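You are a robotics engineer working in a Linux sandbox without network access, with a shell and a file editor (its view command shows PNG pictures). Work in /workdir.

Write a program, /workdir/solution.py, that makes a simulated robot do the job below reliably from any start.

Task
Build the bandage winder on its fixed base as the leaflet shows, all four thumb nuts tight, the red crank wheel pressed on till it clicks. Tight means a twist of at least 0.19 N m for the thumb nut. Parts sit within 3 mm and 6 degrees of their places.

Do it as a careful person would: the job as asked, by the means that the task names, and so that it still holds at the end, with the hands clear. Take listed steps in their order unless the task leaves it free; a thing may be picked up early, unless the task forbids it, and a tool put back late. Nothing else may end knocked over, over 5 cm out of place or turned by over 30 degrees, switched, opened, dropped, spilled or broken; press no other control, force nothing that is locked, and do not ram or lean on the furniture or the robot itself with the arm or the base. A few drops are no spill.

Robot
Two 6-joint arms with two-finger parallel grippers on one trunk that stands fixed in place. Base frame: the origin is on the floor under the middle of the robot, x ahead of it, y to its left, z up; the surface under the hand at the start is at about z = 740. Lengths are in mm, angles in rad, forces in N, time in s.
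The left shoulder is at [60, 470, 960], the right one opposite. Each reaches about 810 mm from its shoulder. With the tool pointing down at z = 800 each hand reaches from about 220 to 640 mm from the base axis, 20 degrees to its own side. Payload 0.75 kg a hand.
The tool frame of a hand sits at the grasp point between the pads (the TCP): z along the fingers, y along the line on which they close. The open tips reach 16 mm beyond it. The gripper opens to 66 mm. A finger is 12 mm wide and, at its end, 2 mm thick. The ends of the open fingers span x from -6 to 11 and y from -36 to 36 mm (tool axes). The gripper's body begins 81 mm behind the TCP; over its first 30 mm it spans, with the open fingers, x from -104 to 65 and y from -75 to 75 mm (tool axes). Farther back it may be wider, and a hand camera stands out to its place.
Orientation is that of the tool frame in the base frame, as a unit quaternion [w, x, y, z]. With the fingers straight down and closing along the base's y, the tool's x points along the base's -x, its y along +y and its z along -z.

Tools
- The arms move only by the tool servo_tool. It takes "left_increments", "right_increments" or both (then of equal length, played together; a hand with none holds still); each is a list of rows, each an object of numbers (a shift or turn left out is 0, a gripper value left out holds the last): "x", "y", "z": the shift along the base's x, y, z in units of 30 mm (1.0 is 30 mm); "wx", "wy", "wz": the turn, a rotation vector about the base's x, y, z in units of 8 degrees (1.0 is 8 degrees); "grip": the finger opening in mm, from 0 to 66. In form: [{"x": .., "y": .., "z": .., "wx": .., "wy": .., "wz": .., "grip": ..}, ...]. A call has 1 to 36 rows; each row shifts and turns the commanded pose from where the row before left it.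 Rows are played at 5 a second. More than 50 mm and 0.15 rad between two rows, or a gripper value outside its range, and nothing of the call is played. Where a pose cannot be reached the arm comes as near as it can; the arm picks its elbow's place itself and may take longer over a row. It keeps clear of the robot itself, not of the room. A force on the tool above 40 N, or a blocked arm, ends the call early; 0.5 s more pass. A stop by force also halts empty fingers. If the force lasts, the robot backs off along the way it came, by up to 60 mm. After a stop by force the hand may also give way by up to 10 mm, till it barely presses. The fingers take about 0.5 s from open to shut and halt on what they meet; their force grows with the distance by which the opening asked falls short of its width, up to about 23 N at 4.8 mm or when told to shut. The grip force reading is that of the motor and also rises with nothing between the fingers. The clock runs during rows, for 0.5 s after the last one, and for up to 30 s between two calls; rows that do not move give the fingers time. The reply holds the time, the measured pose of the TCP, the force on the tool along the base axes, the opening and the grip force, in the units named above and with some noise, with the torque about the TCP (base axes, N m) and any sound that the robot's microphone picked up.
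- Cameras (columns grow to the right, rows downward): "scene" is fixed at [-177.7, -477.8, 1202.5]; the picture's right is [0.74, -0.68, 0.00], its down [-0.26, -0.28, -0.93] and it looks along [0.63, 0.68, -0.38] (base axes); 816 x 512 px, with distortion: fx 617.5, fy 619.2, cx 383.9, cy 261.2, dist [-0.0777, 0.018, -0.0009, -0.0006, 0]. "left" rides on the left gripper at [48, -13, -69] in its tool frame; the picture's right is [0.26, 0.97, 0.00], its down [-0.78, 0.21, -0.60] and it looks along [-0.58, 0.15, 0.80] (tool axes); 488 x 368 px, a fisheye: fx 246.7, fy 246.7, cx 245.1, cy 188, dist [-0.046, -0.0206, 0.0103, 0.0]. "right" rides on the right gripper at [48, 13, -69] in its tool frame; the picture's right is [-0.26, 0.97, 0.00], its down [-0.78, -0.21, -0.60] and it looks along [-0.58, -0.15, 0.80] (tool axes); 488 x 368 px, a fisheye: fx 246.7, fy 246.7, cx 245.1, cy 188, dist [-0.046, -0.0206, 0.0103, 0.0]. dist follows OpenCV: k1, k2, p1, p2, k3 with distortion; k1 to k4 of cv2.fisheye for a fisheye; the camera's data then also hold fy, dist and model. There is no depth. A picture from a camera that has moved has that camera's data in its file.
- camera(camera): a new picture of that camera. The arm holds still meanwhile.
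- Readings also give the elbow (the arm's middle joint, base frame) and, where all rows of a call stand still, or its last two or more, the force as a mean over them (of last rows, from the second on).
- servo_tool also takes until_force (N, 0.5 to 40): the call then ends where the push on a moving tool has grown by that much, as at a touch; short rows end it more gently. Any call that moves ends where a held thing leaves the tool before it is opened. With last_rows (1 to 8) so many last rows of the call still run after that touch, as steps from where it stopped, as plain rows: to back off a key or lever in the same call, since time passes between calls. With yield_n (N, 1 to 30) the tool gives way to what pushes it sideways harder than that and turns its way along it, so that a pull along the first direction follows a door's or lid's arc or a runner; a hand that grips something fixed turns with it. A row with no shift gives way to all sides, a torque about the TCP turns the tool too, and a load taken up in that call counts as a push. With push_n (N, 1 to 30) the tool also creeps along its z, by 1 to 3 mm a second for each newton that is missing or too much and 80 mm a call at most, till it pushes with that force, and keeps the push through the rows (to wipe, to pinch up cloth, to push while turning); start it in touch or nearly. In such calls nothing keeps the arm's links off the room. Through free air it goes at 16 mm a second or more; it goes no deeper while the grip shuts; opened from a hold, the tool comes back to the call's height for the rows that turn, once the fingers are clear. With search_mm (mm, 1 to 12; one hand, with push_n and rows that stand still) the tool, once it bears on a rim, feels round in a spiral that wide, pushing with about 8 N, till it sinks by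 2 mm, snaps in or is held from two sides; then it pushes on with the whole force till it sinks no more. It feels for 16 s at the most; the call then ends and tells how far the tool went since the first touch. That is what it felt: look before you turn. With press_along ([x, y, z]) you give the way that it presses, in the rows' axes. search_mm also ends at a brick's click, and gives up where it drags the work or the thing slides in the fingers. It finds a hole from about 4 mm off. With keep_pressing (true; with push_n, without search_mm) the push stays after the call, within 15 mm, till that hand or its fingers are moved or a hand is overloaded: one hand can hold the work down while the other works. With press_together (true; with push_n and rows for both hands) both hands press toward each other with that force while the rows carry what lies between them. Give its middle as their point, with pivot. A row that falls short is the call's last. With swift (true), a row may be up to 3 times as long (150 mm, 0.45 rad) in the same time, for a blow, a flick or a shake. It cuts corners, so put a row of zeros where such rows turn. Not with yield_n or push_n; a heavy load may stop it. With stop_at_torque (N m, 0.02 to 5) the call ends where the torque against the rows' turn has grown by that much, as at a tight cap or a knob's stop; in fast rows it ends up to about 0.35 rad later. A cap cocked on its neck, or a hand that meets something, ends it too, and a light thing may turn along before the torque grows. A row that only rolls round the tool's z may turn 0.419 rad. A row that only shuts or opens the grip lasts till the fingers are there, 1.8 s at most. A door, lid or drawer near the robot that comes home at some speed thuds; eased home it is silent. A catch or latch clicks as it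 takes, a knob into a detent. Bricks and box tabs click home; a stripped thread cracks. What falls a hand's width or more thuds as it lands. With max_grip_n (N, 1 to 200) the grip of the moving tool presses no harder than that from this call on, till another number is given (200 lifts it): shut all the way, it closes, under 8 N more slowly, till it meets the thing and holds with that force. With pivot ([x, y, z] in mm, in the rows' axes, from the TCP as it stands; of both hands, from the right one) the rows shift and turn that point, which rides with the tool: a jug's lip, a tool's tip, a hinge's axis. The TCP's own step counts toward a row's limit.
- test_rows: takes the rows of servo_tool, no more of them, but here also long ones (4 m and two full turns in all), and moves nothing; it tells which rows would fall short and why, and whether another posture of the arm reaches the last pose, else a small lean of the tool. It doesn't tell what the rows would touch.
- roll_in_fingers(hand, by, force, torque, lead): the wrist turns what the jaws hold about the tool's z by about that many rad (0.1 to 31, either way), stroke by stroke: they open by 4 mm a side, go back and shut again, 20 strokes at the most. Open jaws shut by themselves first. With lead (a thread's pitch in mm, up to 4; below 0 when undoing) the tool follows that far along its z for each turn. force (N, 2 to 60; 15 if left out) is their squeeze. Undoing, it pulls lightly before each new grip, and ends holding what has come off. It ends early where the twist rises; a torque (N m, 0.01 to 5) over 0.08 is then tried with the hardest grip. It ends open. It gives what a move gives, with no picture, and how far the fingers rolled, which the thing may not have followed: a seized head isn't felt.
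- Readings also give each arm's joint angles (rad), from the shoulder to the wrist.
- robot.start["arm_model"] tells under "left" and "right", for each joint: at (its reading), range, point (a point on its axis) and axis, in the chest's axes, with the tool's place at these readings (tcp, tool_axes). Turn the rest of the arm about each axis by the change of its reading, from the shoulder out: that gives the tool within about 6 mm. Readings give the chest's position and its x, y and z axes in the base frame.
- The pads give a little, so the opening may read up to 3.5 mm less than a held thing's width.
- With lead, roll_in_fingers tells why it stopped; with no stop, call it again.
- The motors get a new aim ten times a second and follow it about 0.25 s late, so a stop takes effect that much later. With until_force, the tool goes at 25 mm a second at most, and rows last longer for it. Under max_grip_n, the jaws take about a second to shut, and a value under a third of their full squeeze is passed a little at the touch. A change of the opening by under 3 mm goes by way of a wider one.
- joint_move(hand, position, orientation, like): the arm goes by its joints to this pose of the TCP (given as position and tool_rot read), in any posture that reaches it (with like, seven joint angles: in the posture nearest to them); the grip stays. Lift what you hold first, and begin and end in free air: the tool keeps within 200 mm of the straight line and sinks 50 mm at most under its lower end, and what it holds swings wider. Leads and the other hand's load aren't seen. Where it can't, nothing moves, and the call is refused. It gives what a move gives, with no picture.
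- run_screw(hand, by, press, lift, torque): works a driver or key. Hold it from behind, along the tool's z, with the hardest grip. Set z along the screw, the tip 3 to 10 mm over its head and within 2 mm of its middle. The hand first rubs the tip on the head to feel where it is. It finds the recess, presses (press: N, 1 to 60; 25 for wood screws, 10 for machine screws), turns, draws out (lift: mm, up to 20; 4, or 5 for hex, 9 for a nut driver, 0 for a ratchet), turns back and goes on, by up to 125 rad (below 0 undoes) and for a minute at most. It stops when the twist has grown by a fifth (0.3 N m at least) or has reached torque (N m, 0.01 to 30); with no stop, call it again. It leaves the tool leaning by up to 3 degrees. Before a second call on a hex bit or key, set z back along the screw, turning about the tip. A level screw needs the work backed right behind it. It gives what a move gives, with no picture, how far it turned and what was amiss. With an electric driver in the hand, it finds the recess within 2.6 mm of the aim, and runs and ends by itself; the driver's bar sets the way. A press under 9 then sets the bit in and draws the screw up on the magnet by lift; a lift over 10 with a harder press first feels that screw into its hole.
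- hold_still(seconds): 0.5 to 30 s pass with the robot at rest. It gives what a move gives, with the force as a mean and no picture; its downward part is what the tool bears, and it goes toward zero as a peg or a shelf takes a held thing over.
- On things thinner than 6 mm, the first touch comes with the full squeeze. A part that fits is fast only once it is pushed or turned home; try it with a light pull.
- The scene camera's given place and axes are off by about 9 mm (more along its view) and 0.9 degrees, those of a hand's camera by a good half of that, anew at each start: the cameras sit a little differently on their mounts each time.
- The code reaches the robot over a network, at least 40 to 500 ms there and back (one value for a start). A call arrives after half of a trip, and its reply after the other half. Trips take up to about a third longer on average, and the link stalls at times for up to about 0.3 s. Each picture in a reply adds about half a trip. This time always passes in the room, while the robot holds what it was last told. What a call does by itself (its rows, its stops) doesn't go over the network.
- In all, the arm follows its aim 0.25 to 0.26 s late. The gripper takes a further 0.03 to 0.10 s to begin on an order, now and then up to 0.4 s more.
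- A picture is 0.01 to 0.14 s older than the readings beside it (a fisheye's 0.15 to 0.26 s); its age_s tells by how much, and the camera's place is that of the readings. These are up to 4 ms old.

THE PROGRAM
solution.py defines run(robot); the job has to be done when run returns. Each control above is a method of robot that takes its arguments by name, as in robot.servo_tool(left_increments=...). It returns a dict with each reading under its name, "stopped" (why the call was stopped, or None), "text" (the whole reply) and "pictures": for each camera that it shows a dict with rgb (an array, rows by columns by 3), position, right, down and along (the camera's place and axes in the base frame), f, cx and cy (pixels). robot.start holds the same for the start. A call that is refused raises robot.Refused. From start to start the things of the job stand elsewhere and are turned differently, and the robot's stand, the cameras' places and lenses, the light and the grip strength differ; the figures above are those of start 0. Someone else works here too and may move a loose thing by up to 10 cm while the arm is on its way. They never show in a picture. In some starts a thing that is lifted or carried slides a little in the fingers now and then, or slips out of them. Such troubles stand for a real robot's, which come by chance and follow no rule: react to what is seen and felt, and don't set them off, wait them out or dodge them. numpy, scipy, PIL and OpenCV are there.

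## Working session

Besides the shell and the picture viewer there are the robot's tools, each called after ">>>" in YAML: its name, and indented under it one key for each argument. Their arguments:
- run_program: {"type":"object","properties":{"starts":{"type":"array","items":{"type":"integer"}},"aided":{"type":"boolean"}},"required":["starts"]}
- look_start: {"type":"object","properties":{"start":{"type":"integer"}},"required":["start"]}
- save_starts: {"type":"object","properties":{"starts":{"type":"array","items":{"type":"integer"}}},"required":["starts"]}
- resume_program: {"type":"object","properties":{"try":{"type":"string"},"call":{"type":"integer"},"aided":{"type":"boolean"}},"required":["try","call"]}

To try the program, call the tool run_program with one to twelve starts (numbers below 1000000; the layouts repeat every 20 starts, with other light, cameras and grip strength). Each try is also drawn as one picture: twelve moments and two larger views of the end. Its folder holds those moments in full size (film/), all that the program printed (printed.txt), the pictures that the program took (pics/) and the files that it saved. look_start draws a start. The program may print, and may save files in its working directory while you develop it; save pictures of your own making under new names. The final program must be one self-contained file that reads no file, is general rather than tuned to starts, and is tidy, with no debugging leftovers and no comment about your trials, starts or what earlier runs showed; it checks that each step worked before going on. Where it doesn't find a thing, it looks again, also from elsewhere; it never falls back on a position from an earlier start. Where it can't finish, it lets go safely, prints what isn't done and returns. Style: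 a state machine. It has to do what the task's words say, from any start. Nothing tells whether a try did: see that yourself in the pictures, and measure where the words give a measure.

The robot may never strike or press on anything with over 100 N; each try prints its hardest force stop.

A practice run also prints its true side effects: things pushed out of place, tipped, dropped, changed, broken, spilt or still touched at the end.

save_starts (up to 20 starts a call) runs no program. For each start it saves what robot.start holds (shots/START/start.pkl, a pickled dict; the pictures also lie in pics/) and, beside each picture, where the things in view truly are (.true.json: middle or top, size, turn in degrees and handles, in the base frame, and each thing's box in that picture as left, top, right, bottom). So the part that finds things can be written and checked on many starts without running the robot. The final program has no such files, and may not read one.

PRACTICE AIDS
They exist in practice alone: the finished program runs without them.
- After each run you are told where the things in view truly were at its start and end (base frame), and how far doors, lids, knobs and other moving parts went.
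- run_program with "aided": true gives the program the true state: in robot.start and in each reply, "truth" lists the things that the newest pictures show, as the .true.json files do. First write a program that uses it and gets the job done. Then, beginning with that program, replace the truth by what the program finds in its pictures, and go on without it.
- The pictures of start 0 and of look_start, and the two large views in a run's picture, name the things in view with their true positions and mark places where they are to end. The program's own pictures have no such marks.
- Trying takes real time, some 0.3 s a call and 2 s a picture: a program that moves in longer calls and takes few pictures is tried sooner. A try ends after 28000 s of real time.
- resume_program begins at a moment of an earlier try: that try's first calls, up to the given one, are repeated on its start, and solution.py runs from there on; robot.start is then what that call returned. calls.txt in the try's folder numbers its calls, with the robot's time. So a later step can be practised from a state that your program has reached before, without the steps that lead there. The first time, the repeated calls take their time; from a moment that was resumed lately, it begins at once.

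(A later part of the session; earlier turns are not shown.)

View /workdir/tmp/a.png

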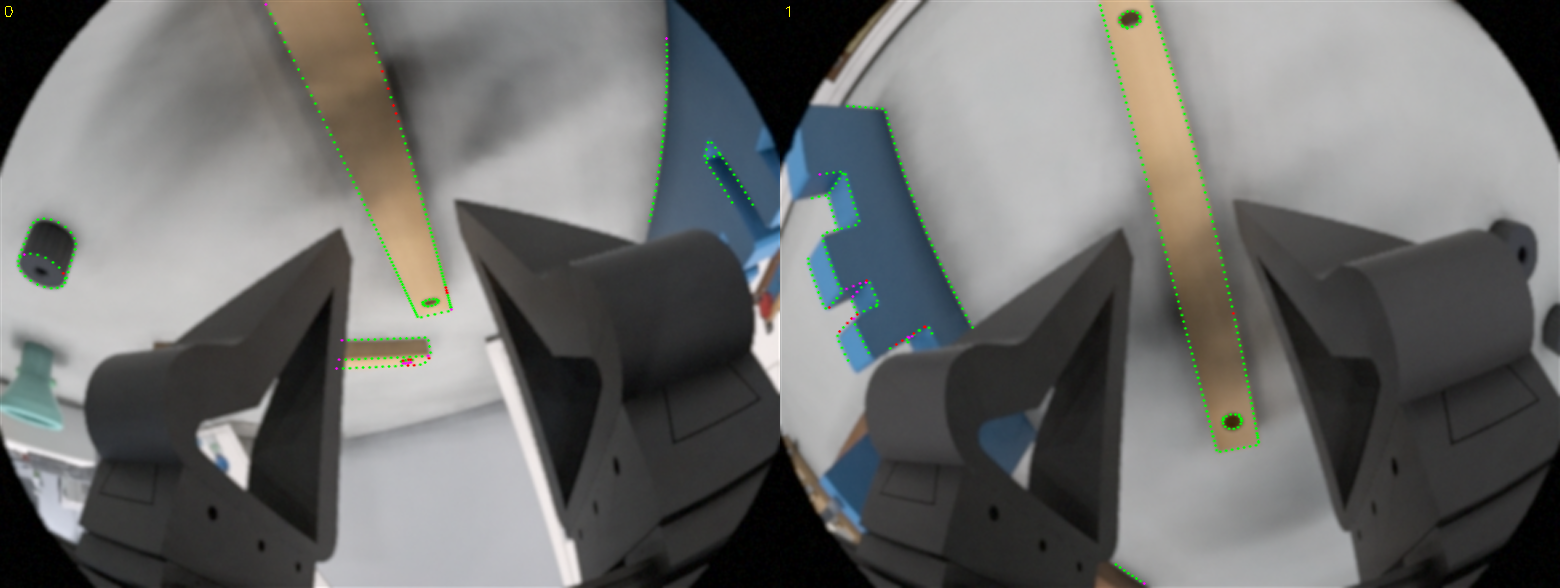

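```bash
cd /workdir && wc -l src/*.py dev/*.py && cat src/a_geometry.py src/b_models.py
```

```text
   280 src/a_geometry.py
    89 src/b_models.py
   279 src/c_vision.py
   245 src/d_arm.py
   322 src/e_world.py
   202 src/f_plan.py
   436 src/g_job.py
    14 dev/base.py
    26 dev/cam.py
    11 dev/crop.py
    11 dev/e1.py
    36 dev/e2.py
    29 dev/e3.py
     7 dev/ed.py
    41 dev/harness.py
    31 dev/lib0.py
    22 dev/lib1.py
    10 dev/mont.py
    44 dev/shapes.py
    96 dev/tools.py
    17 dev/x1.py
    44 dev/x10.py
    23 dev/x2.py
    17 dev/x3.py
    14 dev/x4.py
    24 dev/x5.py
     3 dev/x6.py
    54 dev/x7.py
    13 dev/x8.py
    32 dev/x9.py
  2472 total
"""Builds the bandage winder on its fixed base with two soft arms and their hand cameras.

Lengths are in mm.  A pose is a 4 x 4 matrix.  The motors' readings miss the true hand by several
degrees, so every step is steered by fitting solid models of the parts to the hand pictures.
"""
import functools
import itertools
import re
from collections import namedtuple
from types import SimpleNamespace

import cv2
import numpy as np
from scipy.ndimage import find_objects
from scipy.spatial import ConvexHull
from scipy.spatial.transform import Rotation

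# ---------------------------------------------------------------------------------------------
# Poses
# ---------------------------------------------------------------------------------------------
DEG = np.pi / 180


def pose(position=(0, 0, 0), rotation=None):
    T = np.eye(4)
    T[:3, 3] = position
    if rotation is not None:
        T[:3, :3] = rotation
    return T


def shift(x=0.0, y=0.0, z=0.0):
    return pose((x, y, z))


def rotation(vector):
    return cv2.Rodrigues(np.asarray(vector, float))[0]


def rotation_vector(R):
    return Rotation.from_matrix(R[:3, :3]).as_rotvec()


def spin(axis, angles):
    """The turn about an axis by an angle in rad, or one turn for each of many angles."""
    i, j = (("xyz".index(axis) + k) % 3 for k in (1, 2))
    T = np.tile(np.eye(4), np.shape(angles) + (1, 1))
    T[..., i, i] = T[..., j, j] = np.cos(angles)
    T[..., j, i], T[..., i, j] = np.sin(angles), -np.sin(angles)
    return T


def turn(axis, degrees):
    return spin(axis, np.asarray(degrees) * DEG)


def twist(x):
    """The pose of a small motion: a shift x[:3] and a rotation vector x[3:]."""
    return pose(x[:3], rotation(x[3:6]))


def adjoint(T):
    """Takes a twist in the frame T to the outer frame."""
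    R, (x, y, z) = T[:3, :3], T[:3, 3]
    return np.block([[R, np.array([[0, -z, y], [z, 0, -x], [-y, x, 0]]) @ R], [np.zeros((3, 3)), R]])


def inv(T):
    return np.linalg.inv(T)


def apply(T, points):
    """Points moved by a pose, or by each of many poses."""
    return np.asarray(points, float) @ np.swapaxes(T[..., :3, :3], -1, -2) + (T[:3, 3] if T.ndim == 2 else T[..., None, :3, 3])


def gap(A, B):
    """What takes A to B: the shift of the origin and the rotation vector, both in outer axes."""
    return np.r_[B[:3, 3] - A[:3, 3], rotation_vector(B[:3, :3] @ A[:3, :3].T)]


def moved(T, step):
    """The inverse of gap: moved(A, gap(A, B)) is B."""
    return pose(T[:3, 3] + step[:3], rotation(step[3:]) @ T[:3, :3])


def heading(T):
    return np.arctan2(T[1, 0], T[0, 0]) / DEG


def flat(x, y, z, yaw=0.0):
    return shift(x, y, z) @ turn("z", yaw)


def norm(v):
    return float(np.linalg.norm(v))


def wrap(degrees, period=360.0):
    return (degrees + period / 2) % period - period / 2


def ramp(x, low, high):
    """0 at low, 1 at high."""
    return np.clip((x - low) / (high - low), 0, 1)


def sigmas(mm, degrees):
    """Standard deviations of a twist."""
    return np.r_[np.ones(3) * mm, np.ones(3) * np.asarray(degrees) * DEG]


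def on_table(mm, degrees):
    return sigmas((mm, mm, 0), (0, 0, degrees))


DOWN = turn("y", 180)       # the tool pointing down, its camera toward the robot


# ---------------------------------------------------------------------------------------------
# Solid models: unions of convex solids, each of one material
# ---------------------------------------------------------------------------------------------
MATERIALS = ("other", "brown", "label", "steel", "blue", "wood", "brass", "cream", "red", "black",
             "finger", "hole")
MATERIAL = {name: i for i, name in enumerate(MATERIALS)}
GLOSSY = [MATERIAL[name] for name in ("brown", "blue", "wood")]     # these mirror at a glancing angle


class Solid:
    def __init__(self, points, material):
        self.points = np.asarray(points, float)
        self.material = MATERIAL[material]
        hull = ConvexHull(self.points)
        self.planes = hull.equations[np.unique(hull.equations.round(5) + 0.0, axis=0, return_index=True)[1]]
        edges, faces = [], []
        for i, (corners, neighbours) in enumerate(zip(hull.simplices, hull.neighbors)):
            for k, j in enumerate(neighbours):
                if j > i and hull.equations[i, :3] @ hull.equations[j, :3] < 0.9999:
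                    edges.append(np.delete(corners, k))
                    faces.append(hull.equations[[i, j]])
        self.edges, self.faces = np.array(edges), np.array(faces)
        self.triangles = self.points[hull.simplices]

    def skin(self, spacing):
        """Points all over the surface."""
        points = [self.points]
        for corners in self.triangles:
            n = int(np.linalg.norm(corners - np.roll(corners, 1, axis=0), axis=1).max() / spacing) + 1
            points.append(np.array([(i, j, n - i - j) for i in range(n + 1) for j in range(n + 1 - i)]) @ corners / n)
        return np.vstack(points)


def box(xs, ys, zs, material):
    return Solid(list(itertools.product(xs, ys, zs)), material)


def rod(axis, span, radius, material, at=(0, 0), sides=16):
    """A prism along an axis; at is its middle in the two other axes, radius may differ by end."""
    angles = (np.arange(sides) + 0.5) * 2 * np.pi / sides
    ring = np.c_[np.cos(angles), np.sin(angles)] * 2 / (1 + np.cos(np.pi / sides))
    ends = zip(span, np.ones(2) * radius)
    return Solid(np.vstack([np.insert(ring * r + at, "xyz".index(axis), s, axis=1) for s, r in ends]), material)


class Model:
    def __init__(self, *solids):
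        self.solids = solids
        first = np.cumsum([0] + [len(s.points) for s in solids])
        self.points = np.vstack([s.points for s in solids])
        self.edges = np.vstack([s.edges + k for s, k in zip(solids, first)])
        self.faces = np.vstack([s.faces for s in solids])
        self.edge_material = np.concatenate([[s.material] * len(s.edges) for s in solids])
        self.sharp = np.sum(self.faces[:, 0, :3] * self.faces[:, 1, :3], axis=1) < 0.6
        self.middles = np.array([s.points.mean(axis=0) for s in solids])
        self.radii = np.array([np.linalg.norm(s.points - m, axis=1).max() for s, m in zip(solids, self.middles)])
        self.middle = (self.points.min(axis=0) + self.points.max(axis=0)) / 2
        self.radius = np.linalg.norm(self.points - self.middle, axis=1).max()
        self.underside = self.points[:, 2].min()
        skin = np.vstack([s.skin(7) for s in solids])
        self.skin = skin[np.unique(np.rint(skin / 6), axis=0, return_index=True)[1]]
        self.hull = np.vstack([self.points, self.points[self.edges].mean(axis=1)])
        self.hull = self.hull[np.unique(np.rint(self.hull / 25), axis=0, return_index=True)[1]]

    def cast(self, origin, rays):
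        """Distance, material and normal where rays from origin (model axes) first meet the model."""
        depth = np.full(len(rays), np.inf)
        material = np.zeros(len(rays), int)
        normal = np.zeros((len(rays), 3))
        to_middle = self.middles - origin
        near = np.sum(to_middle ** 2, axis=1) - (rays @ to_middle.T) ** 2 < self.radii ** 2
        for solid, chosen in zip(self.solids, near.T):
            index = np.flatnonzero(chosen)
            if not len(index):
                continue
            slope = rays[index] @ solid.planes[:, :3].T
            t = -(solid.planes[:, :3] @ origin + solid.planes[:, 3]) / np.where(slope == 0, 1e-12, slope)
            entering = np.where(slope < 0, t, -np.inf)
            face = entering.argmax(axis=1)
            enter = entering.max(axis=1)
            hit = (enter < np.where(slope >= 0, t, np.inf).min(axis=1)) & (enter > 0) & (enter < depth[index])
            index = index[hit]
            depth[index], material[index], normal[index] = enter[hit], solid.material, solid.planes[face[hit], :3]
        return depth, material, normal


# ---------------------------------------------------------------------------------------------
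# What is believed of all poses: a Kalman filter over a tree of frames
# ---------------------------------------------------------------------------------------------
class Belief:
    """Unknowns of unit scale with their covariance.  Each Frame owns six of them."""

    def __init__(self):
        self.x, self.P, self.stamp = np.zeros(0), np.zeros((0, 0)), 0

    def claim(self):
        count = len(self.x)
        self.x, self.P = np.pad(self.x, (0, 6)), np.pad(self.P, (0, 6))
        self.P[count:, count:] = np.eye(6)
        return slice(count, count + 6)

    def set(self, x):
        self.x = x
        self.stamp += 1

    def forget(self, slots, keep=0.0):
        factor = np.ones(len(self.x))
        factor[slots] = keep
        self.P = self.P * np.outer(factor, factor) + np.diag(1 - factor ** 2)
        self.set(self.x * factor)

    def align(self, a, b):
        """Makes the likeliest change that brings two frames together."""
        start = self.x
        for _ in range(4):
            slopes = adjoint(inv(shift(*a.T[:3, 3]))) @ (a.slopes() - b.slopes())
            gain = self.P @ slopes.T @ inv(slopes @ self.P @ slopes.T + np.diag(sigmas(0.2, 0.1) ** 2))
            self.set(start + gain @ (gap(a.T, b.T) + slopes @ (self.x - start)))


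class Frame:
    """A pose in a parent frame, uncertain by a twist; with a model, it is a body."""

    def __init__(self, belief, model=None):
        self.belief, self.model, self.slots = belief, model, belief.claim()
        self.put(None, np.eye(4))

    def put(self, parent, T, sigma=np.zeros(6), about=None):
        """Sets the pose anew.  The twist acts in the frame about, which is T if left out."""
        self.parent, self.sigma, self.about = parent, sigma, T if about is None else about
        self.rest, self.stamp = inv(self.about) @ T, None
        self.belief.forget(self.slots)
        return self

    @property
    def offset(self):
        return self.belief.x[self.slots] * self.sigma

    @property
    def local(self):
        return self.about @ twist(self.offset) @ self.rest

    @property
    def T(self):
        if self.stamp != self.belief.stamp:
            self.stamp, self.kept = self.belief.stamp, self.parent.T @ self.local if self.parent else self.local
        return self.kept

    def own_slopes(self):
        return adjoint(self.T @ inv(self.rest))

    def slopes(self):
        """The twist of this frame, about the base frame's origin, for each unknown."""
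        slopes = self.parent.slopes() if self.parent else np.zeros((6, len(self.belief.x)))
        slopes[:, self.slots] = self.own_slopes() * self.sigma
        return slopes

    def spread(self):
        """Standard deviations of the origin and of the turn."""
        slopes = adjoint(inv(shift(*self.T[:3, 3]))) @ self.slopes()
        return np.sqrt(np.abs(np.sum(slopes @ self.belief.P * slopes, axis=1)))


# ---------------------------------------------------------------------------------------------
# The kit.  Origins lie in the middle of the underside; rollers and spindle have theirs on the axis.
# ---------------------------------------------------------------------------------------------
TABLE = 740.0
PLATE_HEIGHT = 18.0
STUD_PLACE, STUD_HEIGHT = 70.0, 77.5
CHEEK_HEIGHT, BAR_HEIGHT, NUT_HEIGHT = 56.0, 12.0, 16.0
ROLLER_SLOTS = ((-24.0, 24.0), (-48.0, 42.0), (0.0, 42.0))      # x and floor, in the leaflet's order
NOTCH_X, NOTCH_FLOOR = 37.0, 36.0
SPINDLE_HEIGHT, SPINDLE_TIP, SPINDLE_STOP = 49.0, -103.7, -88.0
WHEEL_THICKNESS = 19.0
RACK_NOTCHES, RACK_AXIS = (-60.0, -20.0, 20.0, 60.0), dict(roller=20.0, spindle=21.0)
BOTH = (-1, 1)
PAD = np.array([3.8, 0.0, 10.0])        # in the tool's axes, the middle of the patch that the fingers touch with


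def holes(top):
    return [rod("z", (top - 1, top + 0.1), 3.35, "hole", (a * STUD_PLACE, 0), 12) for a in BOTH]


def cheek_solids():
    ys, top = (-7.87, 7.87), CHEEK_HEIGHT - 0.1
    cuts = sorted([(x, 4.55, floor) for x, floor in ROLLER_SLOTS] + [(NOTCH_X, 11.6, NOTCH_FLOOR)])
    for x, half, floor in cuts:
        yield box((x - half, x + half), ys, (0.1, floor - 0.1), "blue")
    xs = [-82.9] + [x + a * half for x, half, _ in cuts for a in BOTH] + [82.9]
    for a, b in zip(xs[::2], xs[1::2]):
        bevelled = [(a + 1.5 * (a > xs[0]), top), (b - 1.5 * (b < xs[-1]), top)]
        yield Solid([(x, y, z) for x, z in [*itertools.product((a, b), (0.1, top - 1.1)), *bevelled] for y in ys], "blue")
    yield from holes(top)


def bearing_solids():
    yield box((-11, 11), (-11.4, 11.4), (0.1, 8), "brass")
    for a in BOTH:
        yield box((a * 5.5, a * 11), (-11.4, 11.4), (0.1, 19.2), "brass")
        for b in BOTH:
            yield box((a * 5.5, a * 15.9), (b * 8.5, b * 11.4), (0.1, 19.2), "brass")


def rack_solids():
    yield box((-17, 17), (-70, 70), (0, 3), "wood")
    for b in BOTH:
        ys = (b * 65.2, b * 74.8)
        yield box((-74.7, 74.7), ys, (0, 15.7), "wood")
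        for x, a in itertools.product(RACK_NOTCHES, BOTH):
            yield box((x + a * 6, x + a * 11.8), ys, (15, 21.7), "wood")


def finger_solids(s):
    waist = [(15, s * 4.3, -30), (-16.7, s * 4.3, -30), (18.6, s * 20.8, -30), (-9, s * 20.8, -30)]
    root = [(26, s * 6, -38), (26, s * 40, -38), (31, s * 9, -55), (31, s * 42, -55), (-27, s * 7, -47),
            (24, s * 8, -81), (-34, s * 8, -81), (24, s * 42, -81), (-25, s * 42, -81)]
    tip = [(x, y, 16) for x in (9.3, -0.6) for y in (0, s * 1.7)]
    return Solid(tip + waist, "finger"), Solid(waist + root, "finger")


def gripper_solids(s):
    yield box((-22, 20), (-55, 55), (-95, -72), "finger")
    yield box((-27, 20), (-26, 26), (-128, -93), "finger")
    yield box((-28, 28), (-28, 28), (-215, -128), "finger")
    yield box((43, 65), (s * 6, s * 24), (-89, -67), "finger")
    yield box((20, 45), (s * 10, s * 20), (-86, -78), "finger")
    for corners in (((-95, -94), (-105, -116), (-60, -136), (-49, -112)), ((-25, -108), (-55, -116), (-55, -134), (-25, -130))):
        yield Solid([(x, b * 22, z) for x, z in corners for b in BOTH], "finger")


PLATE = Model(box((-94.75, 94.75), (-99.75, 99.75), (0.5 - PLATE_HEIGHT, 0), "brown"),
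              box((-89.2, -70.9), (-50.2, 50.2), (-1, 0.2), "label"),
              *[rod("z", (-1, 0.3), 3.85, "steel", (a * 45.4, b * 90.6), 12) for a in BOTH for b in BOTH],
              *[rod("z", (0, STUD_HEIGHT - 0.5), 2.9, "steel", (a * STUD_PLACE, b * STUD_PLACE), 12)
                for a in BOTH for b in BOTH])
FINGERS = {s: Model(*finger_solids(s)) for s in BOTH}
GRIPPER = {"left": Model(*gripper_solids(-1)), "right": Model(*gripper_solids(1))}
MODELS = dict(
    plate=PLATE,
    rack=Model(*rack_solids()),
    cheek=Model(*cheek_solids()),
    bar=Model(box((-82.9, 82.9), (-7.9, 7.9), (0.1, 11.95), "wood"), *holes(11.95)),
    bearing=Model(*bearing_solids()),
    nut=Model(rod("z", (0.1, 15.85), 12.3, "black", sides=20)),
    roller=Model(rod("y", (-60, 60), 6.9, "cream"), rod("y", (-76.9, 76.9), 3.85, "steel")),
    spindle=Model(rod("y", (-54.5, 54.5), 7.3, "steel"), rod("y", (-84.5, 83.6), 5, "steel"),
                  *[rod("y", (a * 54.5, a * 57.5), 8.8, "steel") for a in BOTH],
                  rod("y", (-84.5, SPINDLE_STOP), 6.85, "steel"), rod("y", (SPINDLE_STOP, SPINDLE_TIP), 3.8, "steel")),
    wheel=Model(rod("z", (0.1, WHEEL_THICKNESS), 25.9, "red", sides=24),
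                rod("z", (WHEEL_THICKNESS - 1, 44), 5.6, "black", (16.8, 0))))
```

```bash
cd /workdir && cat src/c_vision.py
```

```text
# ---------------------------------------------------------------------------------------------
# Pictures and the fitting of models to them
# ---------------------------------------------------------------------------------------------
def disc(radius):
    return cv2.getStructuringElement(cv2.MORPH_ELLIPSE, (2 * radius + 1,) * 2)


class Picture:
    """A fisheye picture, white-balanced on the table.  camera is the Frame that it was taken from."""

    def __init__(self, data, camera):
        self.camera = camera
        self.focal = np.array([data["f"], data["fy"]])
        self.centre = np.array([data["cx"], data["cy"]])
        self.dist = np.asarray(data["dist"], float)
        rgb = cv2.GaussianBlur(data["rgb"].astype(np.float32), (0, 0), 0.6)
        grey = rgb.mean(axis=2)
        pale = np.ptp(rgb, axis=2) < 0.28 * rgb.max(axis=2)
        low, high = np.percentile(grey[pale & (grey > 0.4 * np.percentile(grey, 97))], [25, 75])
        self.rgb = rgb / np.median(rgb[pale & (grey >= low) & (grey <= high)], axis=0)
        rows, columns = np.indices(grey.shape)
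        self.valid = np.hypot(columns - self.centre[0], rows - self.centre[1]) < 0.965 * self.focal[0]
        self.valid[:2] = self.valid[-2:] = self.valid[:, :2] = self.valid[:, -2:] = False
        self.likeness = self.classify()

    @property
    def T(self):
        return self.camera.T

    def classify(self):
        """For each material, how much each pixel looks like it (0 to 1)."""
        rgb = cv2.GaussianBlur(self.rgb, (0, 0), 0.6) + 0.03
        red, blue = np.log(rgb[..., 0] / rgb[..., 1]), np.log(rgb[..., 2] / rgb[..., 1])
        light = rgb[..., 1]
        warm = red - blue
        grey = ramp(np.hypot(red, blue), 0.28, 0.14)
        timber = ramp(warm, 0.25, 0.5) * ramp(red + 0.38 * blue, -0.03, 0.05) * ramp(red + blue, 0.45, 0.25)
        maps = dict(
            brown=timber * ramp(light, 1.0, 0.8),
            label=ramp(blue, -0.08, -0.16) * ramp(red, 0.2, 0.12) * ramp(light, 0.6, 0.8),
            steel=ramp(warm, 0.55, 0.3) * ramp(red, -0.45, -0.25) * ramp(light, 0.1, 0.2) * ramp(light, 1.05, 0.65),
            blue=ramp(warm, -0.14, -0.34) * ramp(blue, 0.04, 0.1),
            wood=timber * (0.55 * ramp(light, 0.05, 0.1) + 0.45 * ramp(light, 0.35, 0.55)),
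            brass=np.maximum(ramp(blue, -0.3, -0.55) * ramp(red + 0.38 * blue, 0.06, -0.03), ramp(blue, -0.48, -0.6) * ramp(red, 0.8, 0.6)),
            cream=ramp(warm, 0.03, 0.08) * ramp(warm, 0.35, 0.25) * (0.55 * ramp(light, 0.2, 0.3) + 0.45 * ramp(light, 0.95, 1.2)),
            red=ramp(red, 0.5, 0.85) * ramp(blue, -0.45, -0.25),
            black=grey * ramp(light, 0.6, 0.42),
            finger=grey * ramp(light, 0.55, 0.36))
        anything = np.ones_like(light)
        return np.stack([maps.get(name, anything) for name in MATERIALS]).astype(np.float32)

    def like(self, material):
        return self.likeness[MATERIAL[material]]

    def distort(self, angle):
        return angle * (1 + np.polyval(np.r_[self.dist[::-1], 0], angle ** 2))

    def project(self, points):
        """Pixels of points given in the camera's axes."""
        radius = np.hypot(points[:, 0], points[:, 1]) + 1e-9
        angle = np.minimum(np.arctan2(radius, points[:, 2]), 1.4)
        return self.centre + self.focal * points[:, :2] * (self.distort(angle) / radius)[:, None]

    def pixels(self, points):
        return self.project(apply(inv(self.T), np.atleast_2d(points)))

    def rays(self, pixels):
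        """Unit directions, in the base frame, of pixels."""
        xy = (np.atleast_2d(pixels) - self.centre) / self.focal
        radius = np.hypot(xy[:, 0], xy[:, 1]) + 1e-9
        angle = radius.copy()
        for _ in range(5):
            angle *= radius / self.distort(angle)
        return np.c_[xy * (np.sin(angle) / radius)[:, None], np.cos(angle)] @ self.T[:3, :3].T

    def on_level(self, pixels, z):
        rays = self.rays(pixels)
        return self.T[:3, 3] + rays * ((z - self.T[2, 3]) / np.minimum(rays[:, 2], -0.02))[:, None]

    def read(self, image, pixels, mode=cv2.INTER_LINEAR):
        """Values of an image at an array of pixels (rows x columns x 2)."""
        return cv2.remap(image, pixels.astype(np.float32), None, mode)

    def inside(self, pixels):
        column = np.clip(np.rint(pixels[..., 0]).astype(int), 0, self.valid.shape[1] - 1)
        row = np.clip(np.rint(pixels[..., 1]).astype(int), 0, self.valid.shape[0] - 1)
        return self.valid[row, column]

    def render(self, bodies, pixels):
        """Distance, body number, material and normal of what the models show at pixels."""
        rays = self.rays(pixels)
        depth, owner = np.full(len(rays), np.inf), np.full(len(rays), -1)
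        material, normal = np.zeros(len(rays), int), np.zeros((len(rays), 3))
        for number, body in enumerate(bodies):
            R, to_middle = body.T[:3, :3], apply(body.T, body.model.middle) - self.T[:3, 3]
            if not np.any(to_middle @ to_middle - (rays @ to_middle) ** 2 < body.model.radius ** 2):
                continue
            d, m, n = body.model.cast(apply(inv(body.T), self.T[:3, 3]), rays @ R)
            front = d < depth
            depth[front], owner[front], material[front], normal[front] = d[front], number, m[front], n[front] @ R.T
        return depth, owner, material, normal

    def cover(self, bodies, margin):
        """The pixels that bodies take up, widened by margin pixels."""
        mask = np.zeros(self.valid.shape, np.uint8)
        for body in bodies:
            for solid in body.model.solids:
                ends = solid.points[solid.edges]
                points = apply(inv(self.T) @ body.T, np.vstack([solid.points, ends.mean(axis=1)]))
                if points[:, 2].max() > 0:
                    cv2.fillConvexPoly(mask, cv2.convexHull(np.rint(self.project(points)).astype(np.int32)), 1)
        return cv2.dilate(mask, disc(margin)) > 0


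class Outline:
    """Points along the visible edges of a body in a picture, and where the picture has them."""

    def __init__(self, picture, body, others, spacing=4.0):
        self.picture, self.body = picture, body
        model, to_camera = body.model, inv(picture.T) @ body.T
        facing = model.faces @ np.r_[inv(to_camera)[:3, 3], 1] > 0
        shown = np.flatnonzero((facing[:, 0] != facing[:, 1]) | (facing[:, 0] & model.sharp))
        corners = picture.project(apply(to_camera, model.points))
        lengths = np.linalg.norm(np.diff(corners[model.edges[shown]], axis=1)[:, 0], axis=1)
        counts = np.where(lengths > 1, np.maximum(np.rint(lengths / spacing), 1), 0).astype(int)
        edge = np.repeat(shown, counts)
        along = (np.arange(len(edge)) - np.repeat(np.cumsum(counts) - counts, counts) + 0.5) / np.repeat(counts, counts)
        a, b = model.points[model.edges[edge, 0]], model.points[model.edges[edge, 1]]
        points = a + (b - a) * along[:, None]
        seen = apply(to_camera, points)
        pixels = picture.project(seen)
        tangent = picture.project(apply(to_camera, points + (b - a) * 1e-3)) - pixels
        normals = tangent[:, ::-1] * [1, -1] / (np.linalg.norm(tangent, axis=1)[:, None] + 1e-12)
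        distance = np.linalg.norm(seen, axis=1)

        sides = np.vstack([pixels - 0.7 * normals, pixels + 0.7 * normals]).reshape(-1, 2)
        rendered = picture.render([body] + [other for other in others if other is not body], sides)
        depth, owner, material, normal = (np.stack(np.split(values, 2)) for values in rendered)
        own = (owner == 0) & (np.abs(depth - distance) < 4 + 0.03 * distance) & (material == model.edge_material[edge])
        hidden = np.any((owner != 0) & (depth < distance - 3), axis=0)
        differs = (material[0] != material[1]) | (np.sum(normal[0] * normal[1], axis=1) < 0.6)
        differs &= np.any(material != MATERIAL["finger"], axis=0)
        glancing = np.abs(np.sum(normal * picture.rays(pixels), axis=2)) < 0.25
        material[glancing & np.isin(material, GLOSSY)] = MATERIAL["other"]
        differs &= np.any(material != MATERIAL["other"], axis=0)
        keep = own.any(axis=0) & ~hidden & differs & picture.inside(pixels) & (seen[:, 2] > 5)
        self.points, self.pixels, self.normals = points[keep], pixels[keep], normals[keep]
        self.edge, self.along, self.sides = edge[keep], along[keep], material[:, keep]
        self.target, self.weight = self.pixels, np.zeros(keep.sum())

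    def search(self, reach):
        """Looks up to reach pixels across each edge for the step between its two materials."""
        picture, count = self.picture, len(self.points)
        if not count:
            return self
        offsets = np.arange(-2 * int(reach) - 5, 2 * int(reach) + 6) / 2
        line = self.pixels[:, None] + offsets[None, :, None] * self.normals[:, None]
        tangent = (self.normals[:, ::-1] * [1, -1])[:, None]
        colours = sum(picture.read(picture.rgb, line + k * tangent) for k in (-1, 0, 1)) / 3
        slope = np.zeros(line.shape[:2])
        slope[:, 1:-1] = np.linalg.norm(colours[:, 2:] - colours[:, :-2], axis=2)
        likeness = {m: picture.read(picture.likeness[m], line) for m in np.unique(self.sides)}
        looks = np.array([[likeness[m][i] for i, m in enumerate(side)] for side in self.sides])
        shaded = 0.7 * ramp(colours.mean(axis=2), 0.3, 0.15)
        looks = np.maximum(looks, shaded * (self.sides[0] == self.sides[1])[:, None])
        vague = np.isin(self.sides, [MATERIAL["other"], MATERIAL["hole"]])[:, :, None]
        telling = np.where(self.sides[::-1] == MATERIAL["steel"], 0.65, 0.85)[:, :, None]
        looks = np.where(vague, 1 - telling * looks[::-1], looks)
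        agreement = looks[0][:, :-10] * looks[1][:, 10:]
        middle = slope[:, 5:-5]
        peak = (middle >= slope[:, 4:-6]) & (middle >= slope[:, 6:-4])
        valid = picture.inside(line)
        contrast = middle / np.clip(0.2 + 1.3 * colours[:, 5:-5].mean(axis=2), 0, 1)
        score = peak * agreement * np.minimum(contrast, 0.25) * valid[:, :-10] * valid[:, 10:]
        best = np.argmax(score * np.exp(-0.7 * (offsets[5:-5] / reach) ** 2), axis=1)
        rows = np.arange(count)
        before, at, after = (slope[rows, best + 5 + k] for k in (-1, 0, 1))
        fine = 0.25 * (after - before) / np.maximum(2 * at - before - after, 1e-6)
        self.target = self.pixels + (offsets[best + 5] + np.clip(fine, -0.25, 0.25))[:, None] * self.normals
        crease = self.sides[0] == self.sides[1]
        self.weight = ramp(score[rows, best], 0.008, 0.05) * np.where(crease, 0.6 * (reach < 5), 1.0)
        return self

    def misses(self):
        """Pixels by which the edge points miss what was found, for the poses as they are now."""
        pixels = self.picture.project(apply(inv(self.picture.T) @ self.body.T, self.points))
        return np.sum((pixels - self.target) * self.normals, axis=1)

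    def slopes(self):
        """How the misses change with a twist of the body in its own frame."""
        to_camera = inv(self.picture.T) @ self.body.T
        seen = apply(to_camera, self.points)
        pixels = self.picture.project(seen)
        by_shift = np.array([np.sum((self.picture.project(seen + 0.01 * axis) - pixels) * self.normals, axis=1)
                             for axis in to_camera[:3, :3].T]).T / 0.01
        return np.c_[by_shift, np.cross(self.points, by_shift)]

    def chain(self):
        """That twist for each unknown of the belief."""
        return adjoint(inv(self.body.T)) @ (self.body.slopes() - self.picture.camera.slopes())

    def doubt(self):
        """Pixels by which the edges may lie off where they are believed to be."""
        if not len(self.points):
            return 0.0
        slopes, chain = self.slopes(), self.chain()
        return float(np.sqrt(np.mean(np.sum(slopes @ (chain @ self.body.belief.P @ chain.T) * slopes, axis=1))))

    @property
    def hits(self):
        return (self.weight > 0.3) & (np.abs(self.misses()) < 1.2)

    def share(self, unseen):
        """The share of the edges that were found, among those that tell most about the least sure axis.

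        unseen is what an axis counts for that no edge tells about.
        """
        if not len(self.points):
            return 0.0
        telling = self.slopes()[:, :3] ** 2
        telling /= telling.sum(axis=1)[:, None]
        return float(np.min((self.hits @ telling[:, :2] + 0.5 * unseen) / (telling[:, :2].sum(axis=0) + 0.5)))


class Fit:
    """Changes the belief till the outlines of bodies lie on the edges in a picture.

    It has to be closed with keep() or undo().
    """

    EDGE_SIGMA = 1.5
    MODEL_SIGMA = sigmas(0.15, 0.1)

    def __init__(self, picture, bodies, hiding, widest=24):
        self.picture = picture
        self.belief = belief = picture.camera.belief
        self.start, self.prior = belief.x, inv(belief.P)
        self.information = self.prior
        outlines = [Outline(picture, body, hiding) for body in bodies]
        reaches = {o.body: np.clip(3 * o.doubt(), 4, widest) for o in outlines if len(o.points) > 5}
        outlines = [o for o in outlines if o.body in reaches]
        while outlines:
            for outline in outlines:
                outline.search(round(reaches[outline.body]))
            chains = [outline.chain() for outline in outlines]
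            for part in (2, 3, 5):
                self.step(outlines, chains, [max(reaches[o.body] / part, 0.5) for o in outlines])
            if max(reaches.values()) <= 2:
                break
            reaches = {body: max(0.6 * reach, 2) for body, reach in reaches.items()}
            outlines = [Outline(picture, body, hiding) for body in reaches]
        self.outlines = {outline.body: outline for outline in outlines}

    def share(self, body, unseen=1.0):
        return self.outlines[body].share(unseen) if body in self.outlines else 0.0

    def match(self, body):
        """The share of all edges of a body that were found."""
        return float(np.mean(self.outlines[body].hits)) if body in self.outlines and len(self.outlines[body].points) else 0.0

    def step(self, outlines, chains, scales):
        self.information, pull = self.prior.copy(), self.prior @ (self.belief.x - self.start)
        for outline, chain, scale in zip(outlines, chains, scales):
            misses, slopes = outline.misses(), outline.slopes()
            weight = outline.weight / (1 + (misses / scale) ** 2) ** 2 / max(self.EDGE_SIGMA, scale) ** 2
            own = slopes.T @ (slopes * weight[:, None])
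            trust = inv(np.eye(6) + own * self.MODEL_SIGMA ** 2)
            self.information += chain.T @ (trust @ own) @ chain
            pull += chain.T @ (trust @ (slopes.T @ (weight * misses)))
        self.belief.set(self.belief.x - np.linalg.solve(self.information, pull))

    def keep(self):
        P = inv(self.information)
        self.belief.P = (P + P.T) / 2

    def undo(self):
        self.belief.set(self.start)
```

```bash
cd /workdir && cat src/d_arm.py
```

```text
# ---------------------------------------------------------------------------------------------
# The arms
# ---------------------------------------------------------------------------------------------
JOINTS = [0, 1, 3, 4, 5, 6]     # the readings' third angle belongs to no joint
OPEN = 66.0
TRAVEL_LEVEL = TABLE + 135
DECK_FRONT, DECK_TOP = 180.0, 858.0     # the robot's own deck, which a hand has to keep clear of


class Trouble(Exception):
    """A step did not work."""


class Chain:
    """The kinematics of an arm about its shoulder, from robot.start["arm_model"].

    Both arms count their angles as the left one does; the joints that are mirrored have even ranges.
    """

    def __init__(self, start, side):
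        model = start["arm_model"][side]
        at, self.limits = np.array(model["at"])[JOINTS], np.array(model["range"])[JOINTS]
        _, shoulder, elbow, _, wrist, _ = np.array(model["point"])[JOINTS]
        self.shoulder = shift(*shoulder + start["chest position"])
        self.upper, self.fore, self.hand = norm(elbow - shoulder), norm(wrist - elbow), norm(model["tcp"] - wrist)
        out, _, up = apply(spin("z", -at[0] * model["axis"][0][2]), elbow - shoulder)
        self.lean = np.arctan2(out, up) - at[1]

    def frames(self, q):
        """The frame after each joint, and the tool's; q may hold many postures."""
        waist = spin("z", -q[..., 0])
        upper = waist @ spin("y", q[..., 1] + self.lean)
        fore = upper @ shift(z=self.upper) @ spin("y", q[..., 2] - self.lean - np.pi / 2)
        rolled = fore @ shift(x=self.fore) @ spin("x", -q[..., 3])
        bent = rolled @ spin("y", q[..., 4])
        tool = bent @ shift(x=self.hand) @ spin("x", -q[..., 5]) @ turn("y", 90)
        return waist, upper, fore, rolled, bent, tool

    def forward(self, q):
        return self.frames(q)[-1]

    def weight(self, q):
        """How the height of the arm's weight changes with each joint."""
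        _, _, elbow, wrist, _, tool = self.frames(q[..., None, :] + np.vstack([np.zeros(6), 0.001 * np.eye(6)]))
        heights = (0.5 * elbow + 1.05 * wrist + 0.45 * tool)[..., 2, 3]
        return (heights[..., 1:] - heights[..., :1]) / 0.001

    def screws(self, q):
        """The tool's twist about the shoulder for each joint."""
        return np.array([sign * adjoint(T)[:, axis] for T, sign, axis
                         in zip(self.frames(q), (-1, 1, 1, -1, 1, -1), (5, 4, 4, 3, 4, 5))]).T

    def inverse(self, T, least_bend=0.0):
        """Joint angles for one or many poses; a wrist out of reach is drawn in."""
        x, y, z = np.moveaxis(T[..., :3, 3] - self.hand * T[..., :3, 2], -1, 0)
        cosine = (x * x + y * y + z * z - self.upper ** 2 - self.fore ** 2) / (2 * self.upper * self.fore)
        bend = np.arccos(np.clip(cosine, -1, np.cos(least_bend)))
        lean = np.arctan2(np.hypot(x, y), z) - np.arctan2(self.fore * np.sin(bend), self.upper + self.fore * np.cos(bend))
        waist = -np.arctan2(y, x)
        R = spin("y", np.pi / 2 - lean - bend) @ spin("z", waist) @ T @ turn("y", -90)
        return np.stack([waist, lean - self.lean, bend + self.lean, -np.arctan2(R[..., 1, 0], -R[..., 2, 0]),
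                         np.arccos(np.clip(R[..., 0, 0], -1, 1)), -np.arctan2(R[..., 0, 1], R[..., 0, 2])], axis=-1)


class Links(Frame):
    """The end of a chain whose joints each read wrong by an unknown angle."""

    def __init__(self, base, chain, sigma):
        super().__init__(base.belief)
        self.put(base, np.eye(4), sigma)
        self.chain, self.q = chain, np.zeros(6)

    @property
    def local(self):
        return self.chain.forward(self.q + self.offset)

    def own_slopes(self):
        return adjoint(self.parent.T) @ self.chain.screws(self.q + self.offset)


class Arm:
    """An arm that is steered by true poses of its hand.

    Friction lets each joint trail its command by up to BAND, so commands lead by that much.  They
    also make up for the sag of the joints under the arm's weight.
    """

    BAND = np.array([3.0, 19.0, 7.0, 3.0, 3.0, 3.0]) / 1000
    SAG = np.array([0.0, 16.6, 3.2, 57.0, 38.0, 0.0]) / 1000 / 500
    LEAST_BEND = 0.4

    def __init__(self, robot, belief, side):
        self.robot, self.belief, self.side = robot, belief, side
        self.chain = Chain(robot.start, side)
        self.base = Frame(belief).put(None, self.chain.shoulder, sigmas(7, 0.6))
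        self.links = Links(self.base, self.chain, np.array([0.02, 0.03, 0.04, 0.04, 0.04, 0.08]))
        self.flange = Frame(belief).put(self.links, np.eye(4), sigmas(2.5, 0.7))
        self.hand = Frame(belief).put(self.flange, np.eye(4), sigmas(0.7, 0.15))
        self.camera = Frame(belief)
        self.body = Frame(belief, GRIPPER[side]).put(self.hand, np.eye(4))
        self.fingers = [Frame(belief, FINGERS[s]) for s in BOTH]
        self.load, self.last_view, self.clicked = None, None, False
        self.read(robot.start)
        self.command = self.q
        self.mount_camera(robot.start["pictures"][side])

    def read(self, reply):
        w, x, y, z = reply[self.side + "_tool_rot"]
        self.reading = pose(reply[self.side + "_position"], Rotation.from_quat([x, y, z, w]).as_matrix())
        self.links.q = self.chain.inverse(inv(self.chain.shoulder) @ self.reading)
        self.width, self.reply = reply[self.side + "_gripper_width"], reply
        self.force, self.torque = np.array(reply[self.side + "_wrist_force"]), np.array(reply[self.side + "_ft_torque"])
        for sound in re.findall("snap|click|pop", reply.get("heard") or ""):
            self.clicked = sound != "pop"
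        for finger, s in zip(self.fingers, BOTH):
            finger.put(self.hand, shift(y=s * self.width / 2))

    def mount_camera(self, data):
        """Finds how the camera sits on the hand from the fingers in its picture."""
        axes = Rotation.from_matrix(np.array([data["right"], data["down"], data["along"]]).T).as_matrix()
        self.camera.put(self.hand, inv(self.reading) @ pose(data["position"], axes), sigmas(5, 0.4))
        picture = Picture(data, self.camera)
        picture.valid[250:] = False
        Fit(picture, self.fingers, self.fingers)
        self.camera.put(self.hand, self.camera.local)

    def snap(self):
        """A picture.  The calibration's local error is forgotten as the posture changes."""
        if self.last_view is not None:
            self.belief.forget(self.hand.slots, 0.98 * np.exp(-norm(self.q - self.last_view) ** 2 / 0.25))
        self.last_view = self.q
        return Picture(self.robot.camera(camera=self.side)["pictures"][self.side], self.camera)

    @property
    def q(self):
        return self.links.q

    @property
    def T(self):
        return self.hand.T

    def poses(self, q):
        return self.base.T @ self.chain.forward(q + self.links.offset) @ self.flange.local @ self.hand.local

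    def joints(self, T):
        least_bend = self.LEAST_BEND - 0.1 + max(self.links.offset[2], 0)
        T = inv(self.base.T) @ T @ inv(self.flange.local @ self.hand.local)
        return self.chain.inverse(T, least_bend) - self.links.offset

    def strain(self, T):
        """How awkward poses are: 0 is easy, and infinite is out of reach."""
        q = self.joints(T)
        bend = q[..., 2] - self.chain.lean + min(self.links.offset[2], 0)
        room = np.minimum(q - self.chain.limits[:, 0], self.chain.limits[:, 1] - q).min(axis=-1)
        possible = (bend > self.LEAST_BEND) & (room > 0.04) & (q[..., 4] > 0.17) & (np.abs(q[..., 3]) < 1.7)
        near, deck = possible & (T[..., 0, 3] < DECK_FRONT + 230), np.full(bend.shape, np.inf)
        points = apply(self.chain.shoulder @ self.chain.forward(q[near]), self.body.model.hull)
        deck[near] = np.maximum(points[..., 0] - DECK_FRONT, points[..., 2] - DECK_TOP).min(axis=-1)
        terms = ramp(bend, 0.8, self.LEAST_BEND), ramp(q[..., 4], 0.6, 0.17), ramp(room, 0.3, 0.04), ramp(deck, 30, 6)
        return np.where(possible & (deck > 6), 2 * np.sum(np.square(terms), axis=0), np.inf)

    def send(self, commands, grip=None, **options):
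        """Plays joint commands as rows, once the fingers have gone to the opening grip."""
        joints = np.vstack([self.command, commands])
        poses = self.chain.forward(joints + self.SAG * self.chain.weight(joints))
        rows = [] if grip is None else [dict(grip=float(np.clip(grip, 0, OPEN)))]
        for a, b in zip(poses, poses[1:]):
            step = gap(a, b)
            parts = int(max(norm(step[:3]) / 49, norm(step[3:]) / 0.148)) + 1
            rows += [dict(zip(("x", "y", "z", "wx", "wy", "wz"), (step / parts / sigmas(30, 8)).tolist())) for _ in range(parts)]
        self.command = joints[-1]
        for first in range(0, len(rows), 36):
            self.read(self.robot.servo_tool(**{self.side + "_increments": rows[first:first + 36]}, **options))
            if self.reply["stopped"]:
                self.command = self.q
                raise Trouble(f"the {self.side} arm was stopped: {self.reply['stopped']}")

    def lead(self, path):
        """The commands that take the joints along a path."""
        commands, last = [], self.q
        lag = np.clip(self.command - self.q, -self.BAND, self.BAND)
        for q in path:
            moving = np.abs(q - last) > 0.0006
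            lag, last = np.where(moving, np.sign(q - last) * self.BAND, lag), np.where(moving, q, last)
            commands.append(last + lag)
        return commands, lag

    def push(self, path, rest=2, grip=None, **options):
        """Moves along joint angles that may lie beyond what the hand touches."""
        commands, lag = self.lead(path)
        self.send(commands + commands[-1:] * rest, grip, **options)
        return lag

    def follow(self, path, rest=3, grip=None):
        """Moves through free air, and learns from where the joints come to rest."""
        before, lag = self.q, self.push(path, rest, grip)
        lag = np.where(np.abs(self.q - before) > 0.002, lag, np.clip(self.command - self.q, -self.BAND, self.BAND))
        self.command = self.command + 0.7 * (self.q + lag - self.command)

    def line(self, T, step=20.0, start=None):
        """Joint angles along the straight way to a pose, easing in and out."""
        start = self.T if start is None else start
        way = gap(start, T)
        count = int(1.5 * max(norm(way[:3]) / step, norm(way[3:]) / (0.005 * step))) + 1
        return self.joints(np.array([moved(start, way * share) for share in easing(count)]))

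    def arc(self, start, end, step=40.0):
        """Joint angles that run evenly from one posture to another, easing in and out."""
        poses = self.chain.forward(np.linspace(start, end, 6))
        steps = np.array([gap(a, b) for a, b in zip(poses, poses[1:])])
        count = 7.5 * max(np.linalg.norm(steps[:, :3], axis=1).max() / step, np.linalg.norm(steps[:, 3:], axis=1).max() / 0.14)
        return start + easing(int(count) + 1)[:, None] * (end - start)

    def points(self, opening):
        """Points all over the hand, in its own axes."""
        return np.vstack([self.body.model.skin[::7]] + [points + (0, s * opening / 2, 0) for s in BOTH for points in
                                                    (FINGERS[s].solids[0].skin(9), FINGERS[s].skin[::5])])

    def travel(self, T, grip=None):
        """Moves the hand up, over all things on the table, and down to a pose."""
        points = self.points(OPEN)[::5]
        if self.load:
            points = np.vstack([points, apply(self.load.local, self.load.model.points)])

        def raised(poses):
            poses = np.array(poses)
            poses[:, 2, 3] += np.maximum(TRAVEL_LEVEL - apply(poses, points)[..., 2].min(axis=1), 0)
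            return poses

        start, end = raised([self.T, T])
        across = self.joints(raised(self.poses(self.arc(self.joints(start), self.joints(end)))))
        self.follow(np.vstack([self.line(start, 30), across, self.line(T, 25, end)]), grip=grip)

    def move(self, T, step=12.0):
        self.follow(self.line(T, step), rest=2)

    def grip(self, opening):
        self.send([self.command], opening)


def easing(count):
    shares = np.arange(1, count + 1) / count
    return shares ** 2 * (3 - 2 * shares)
```

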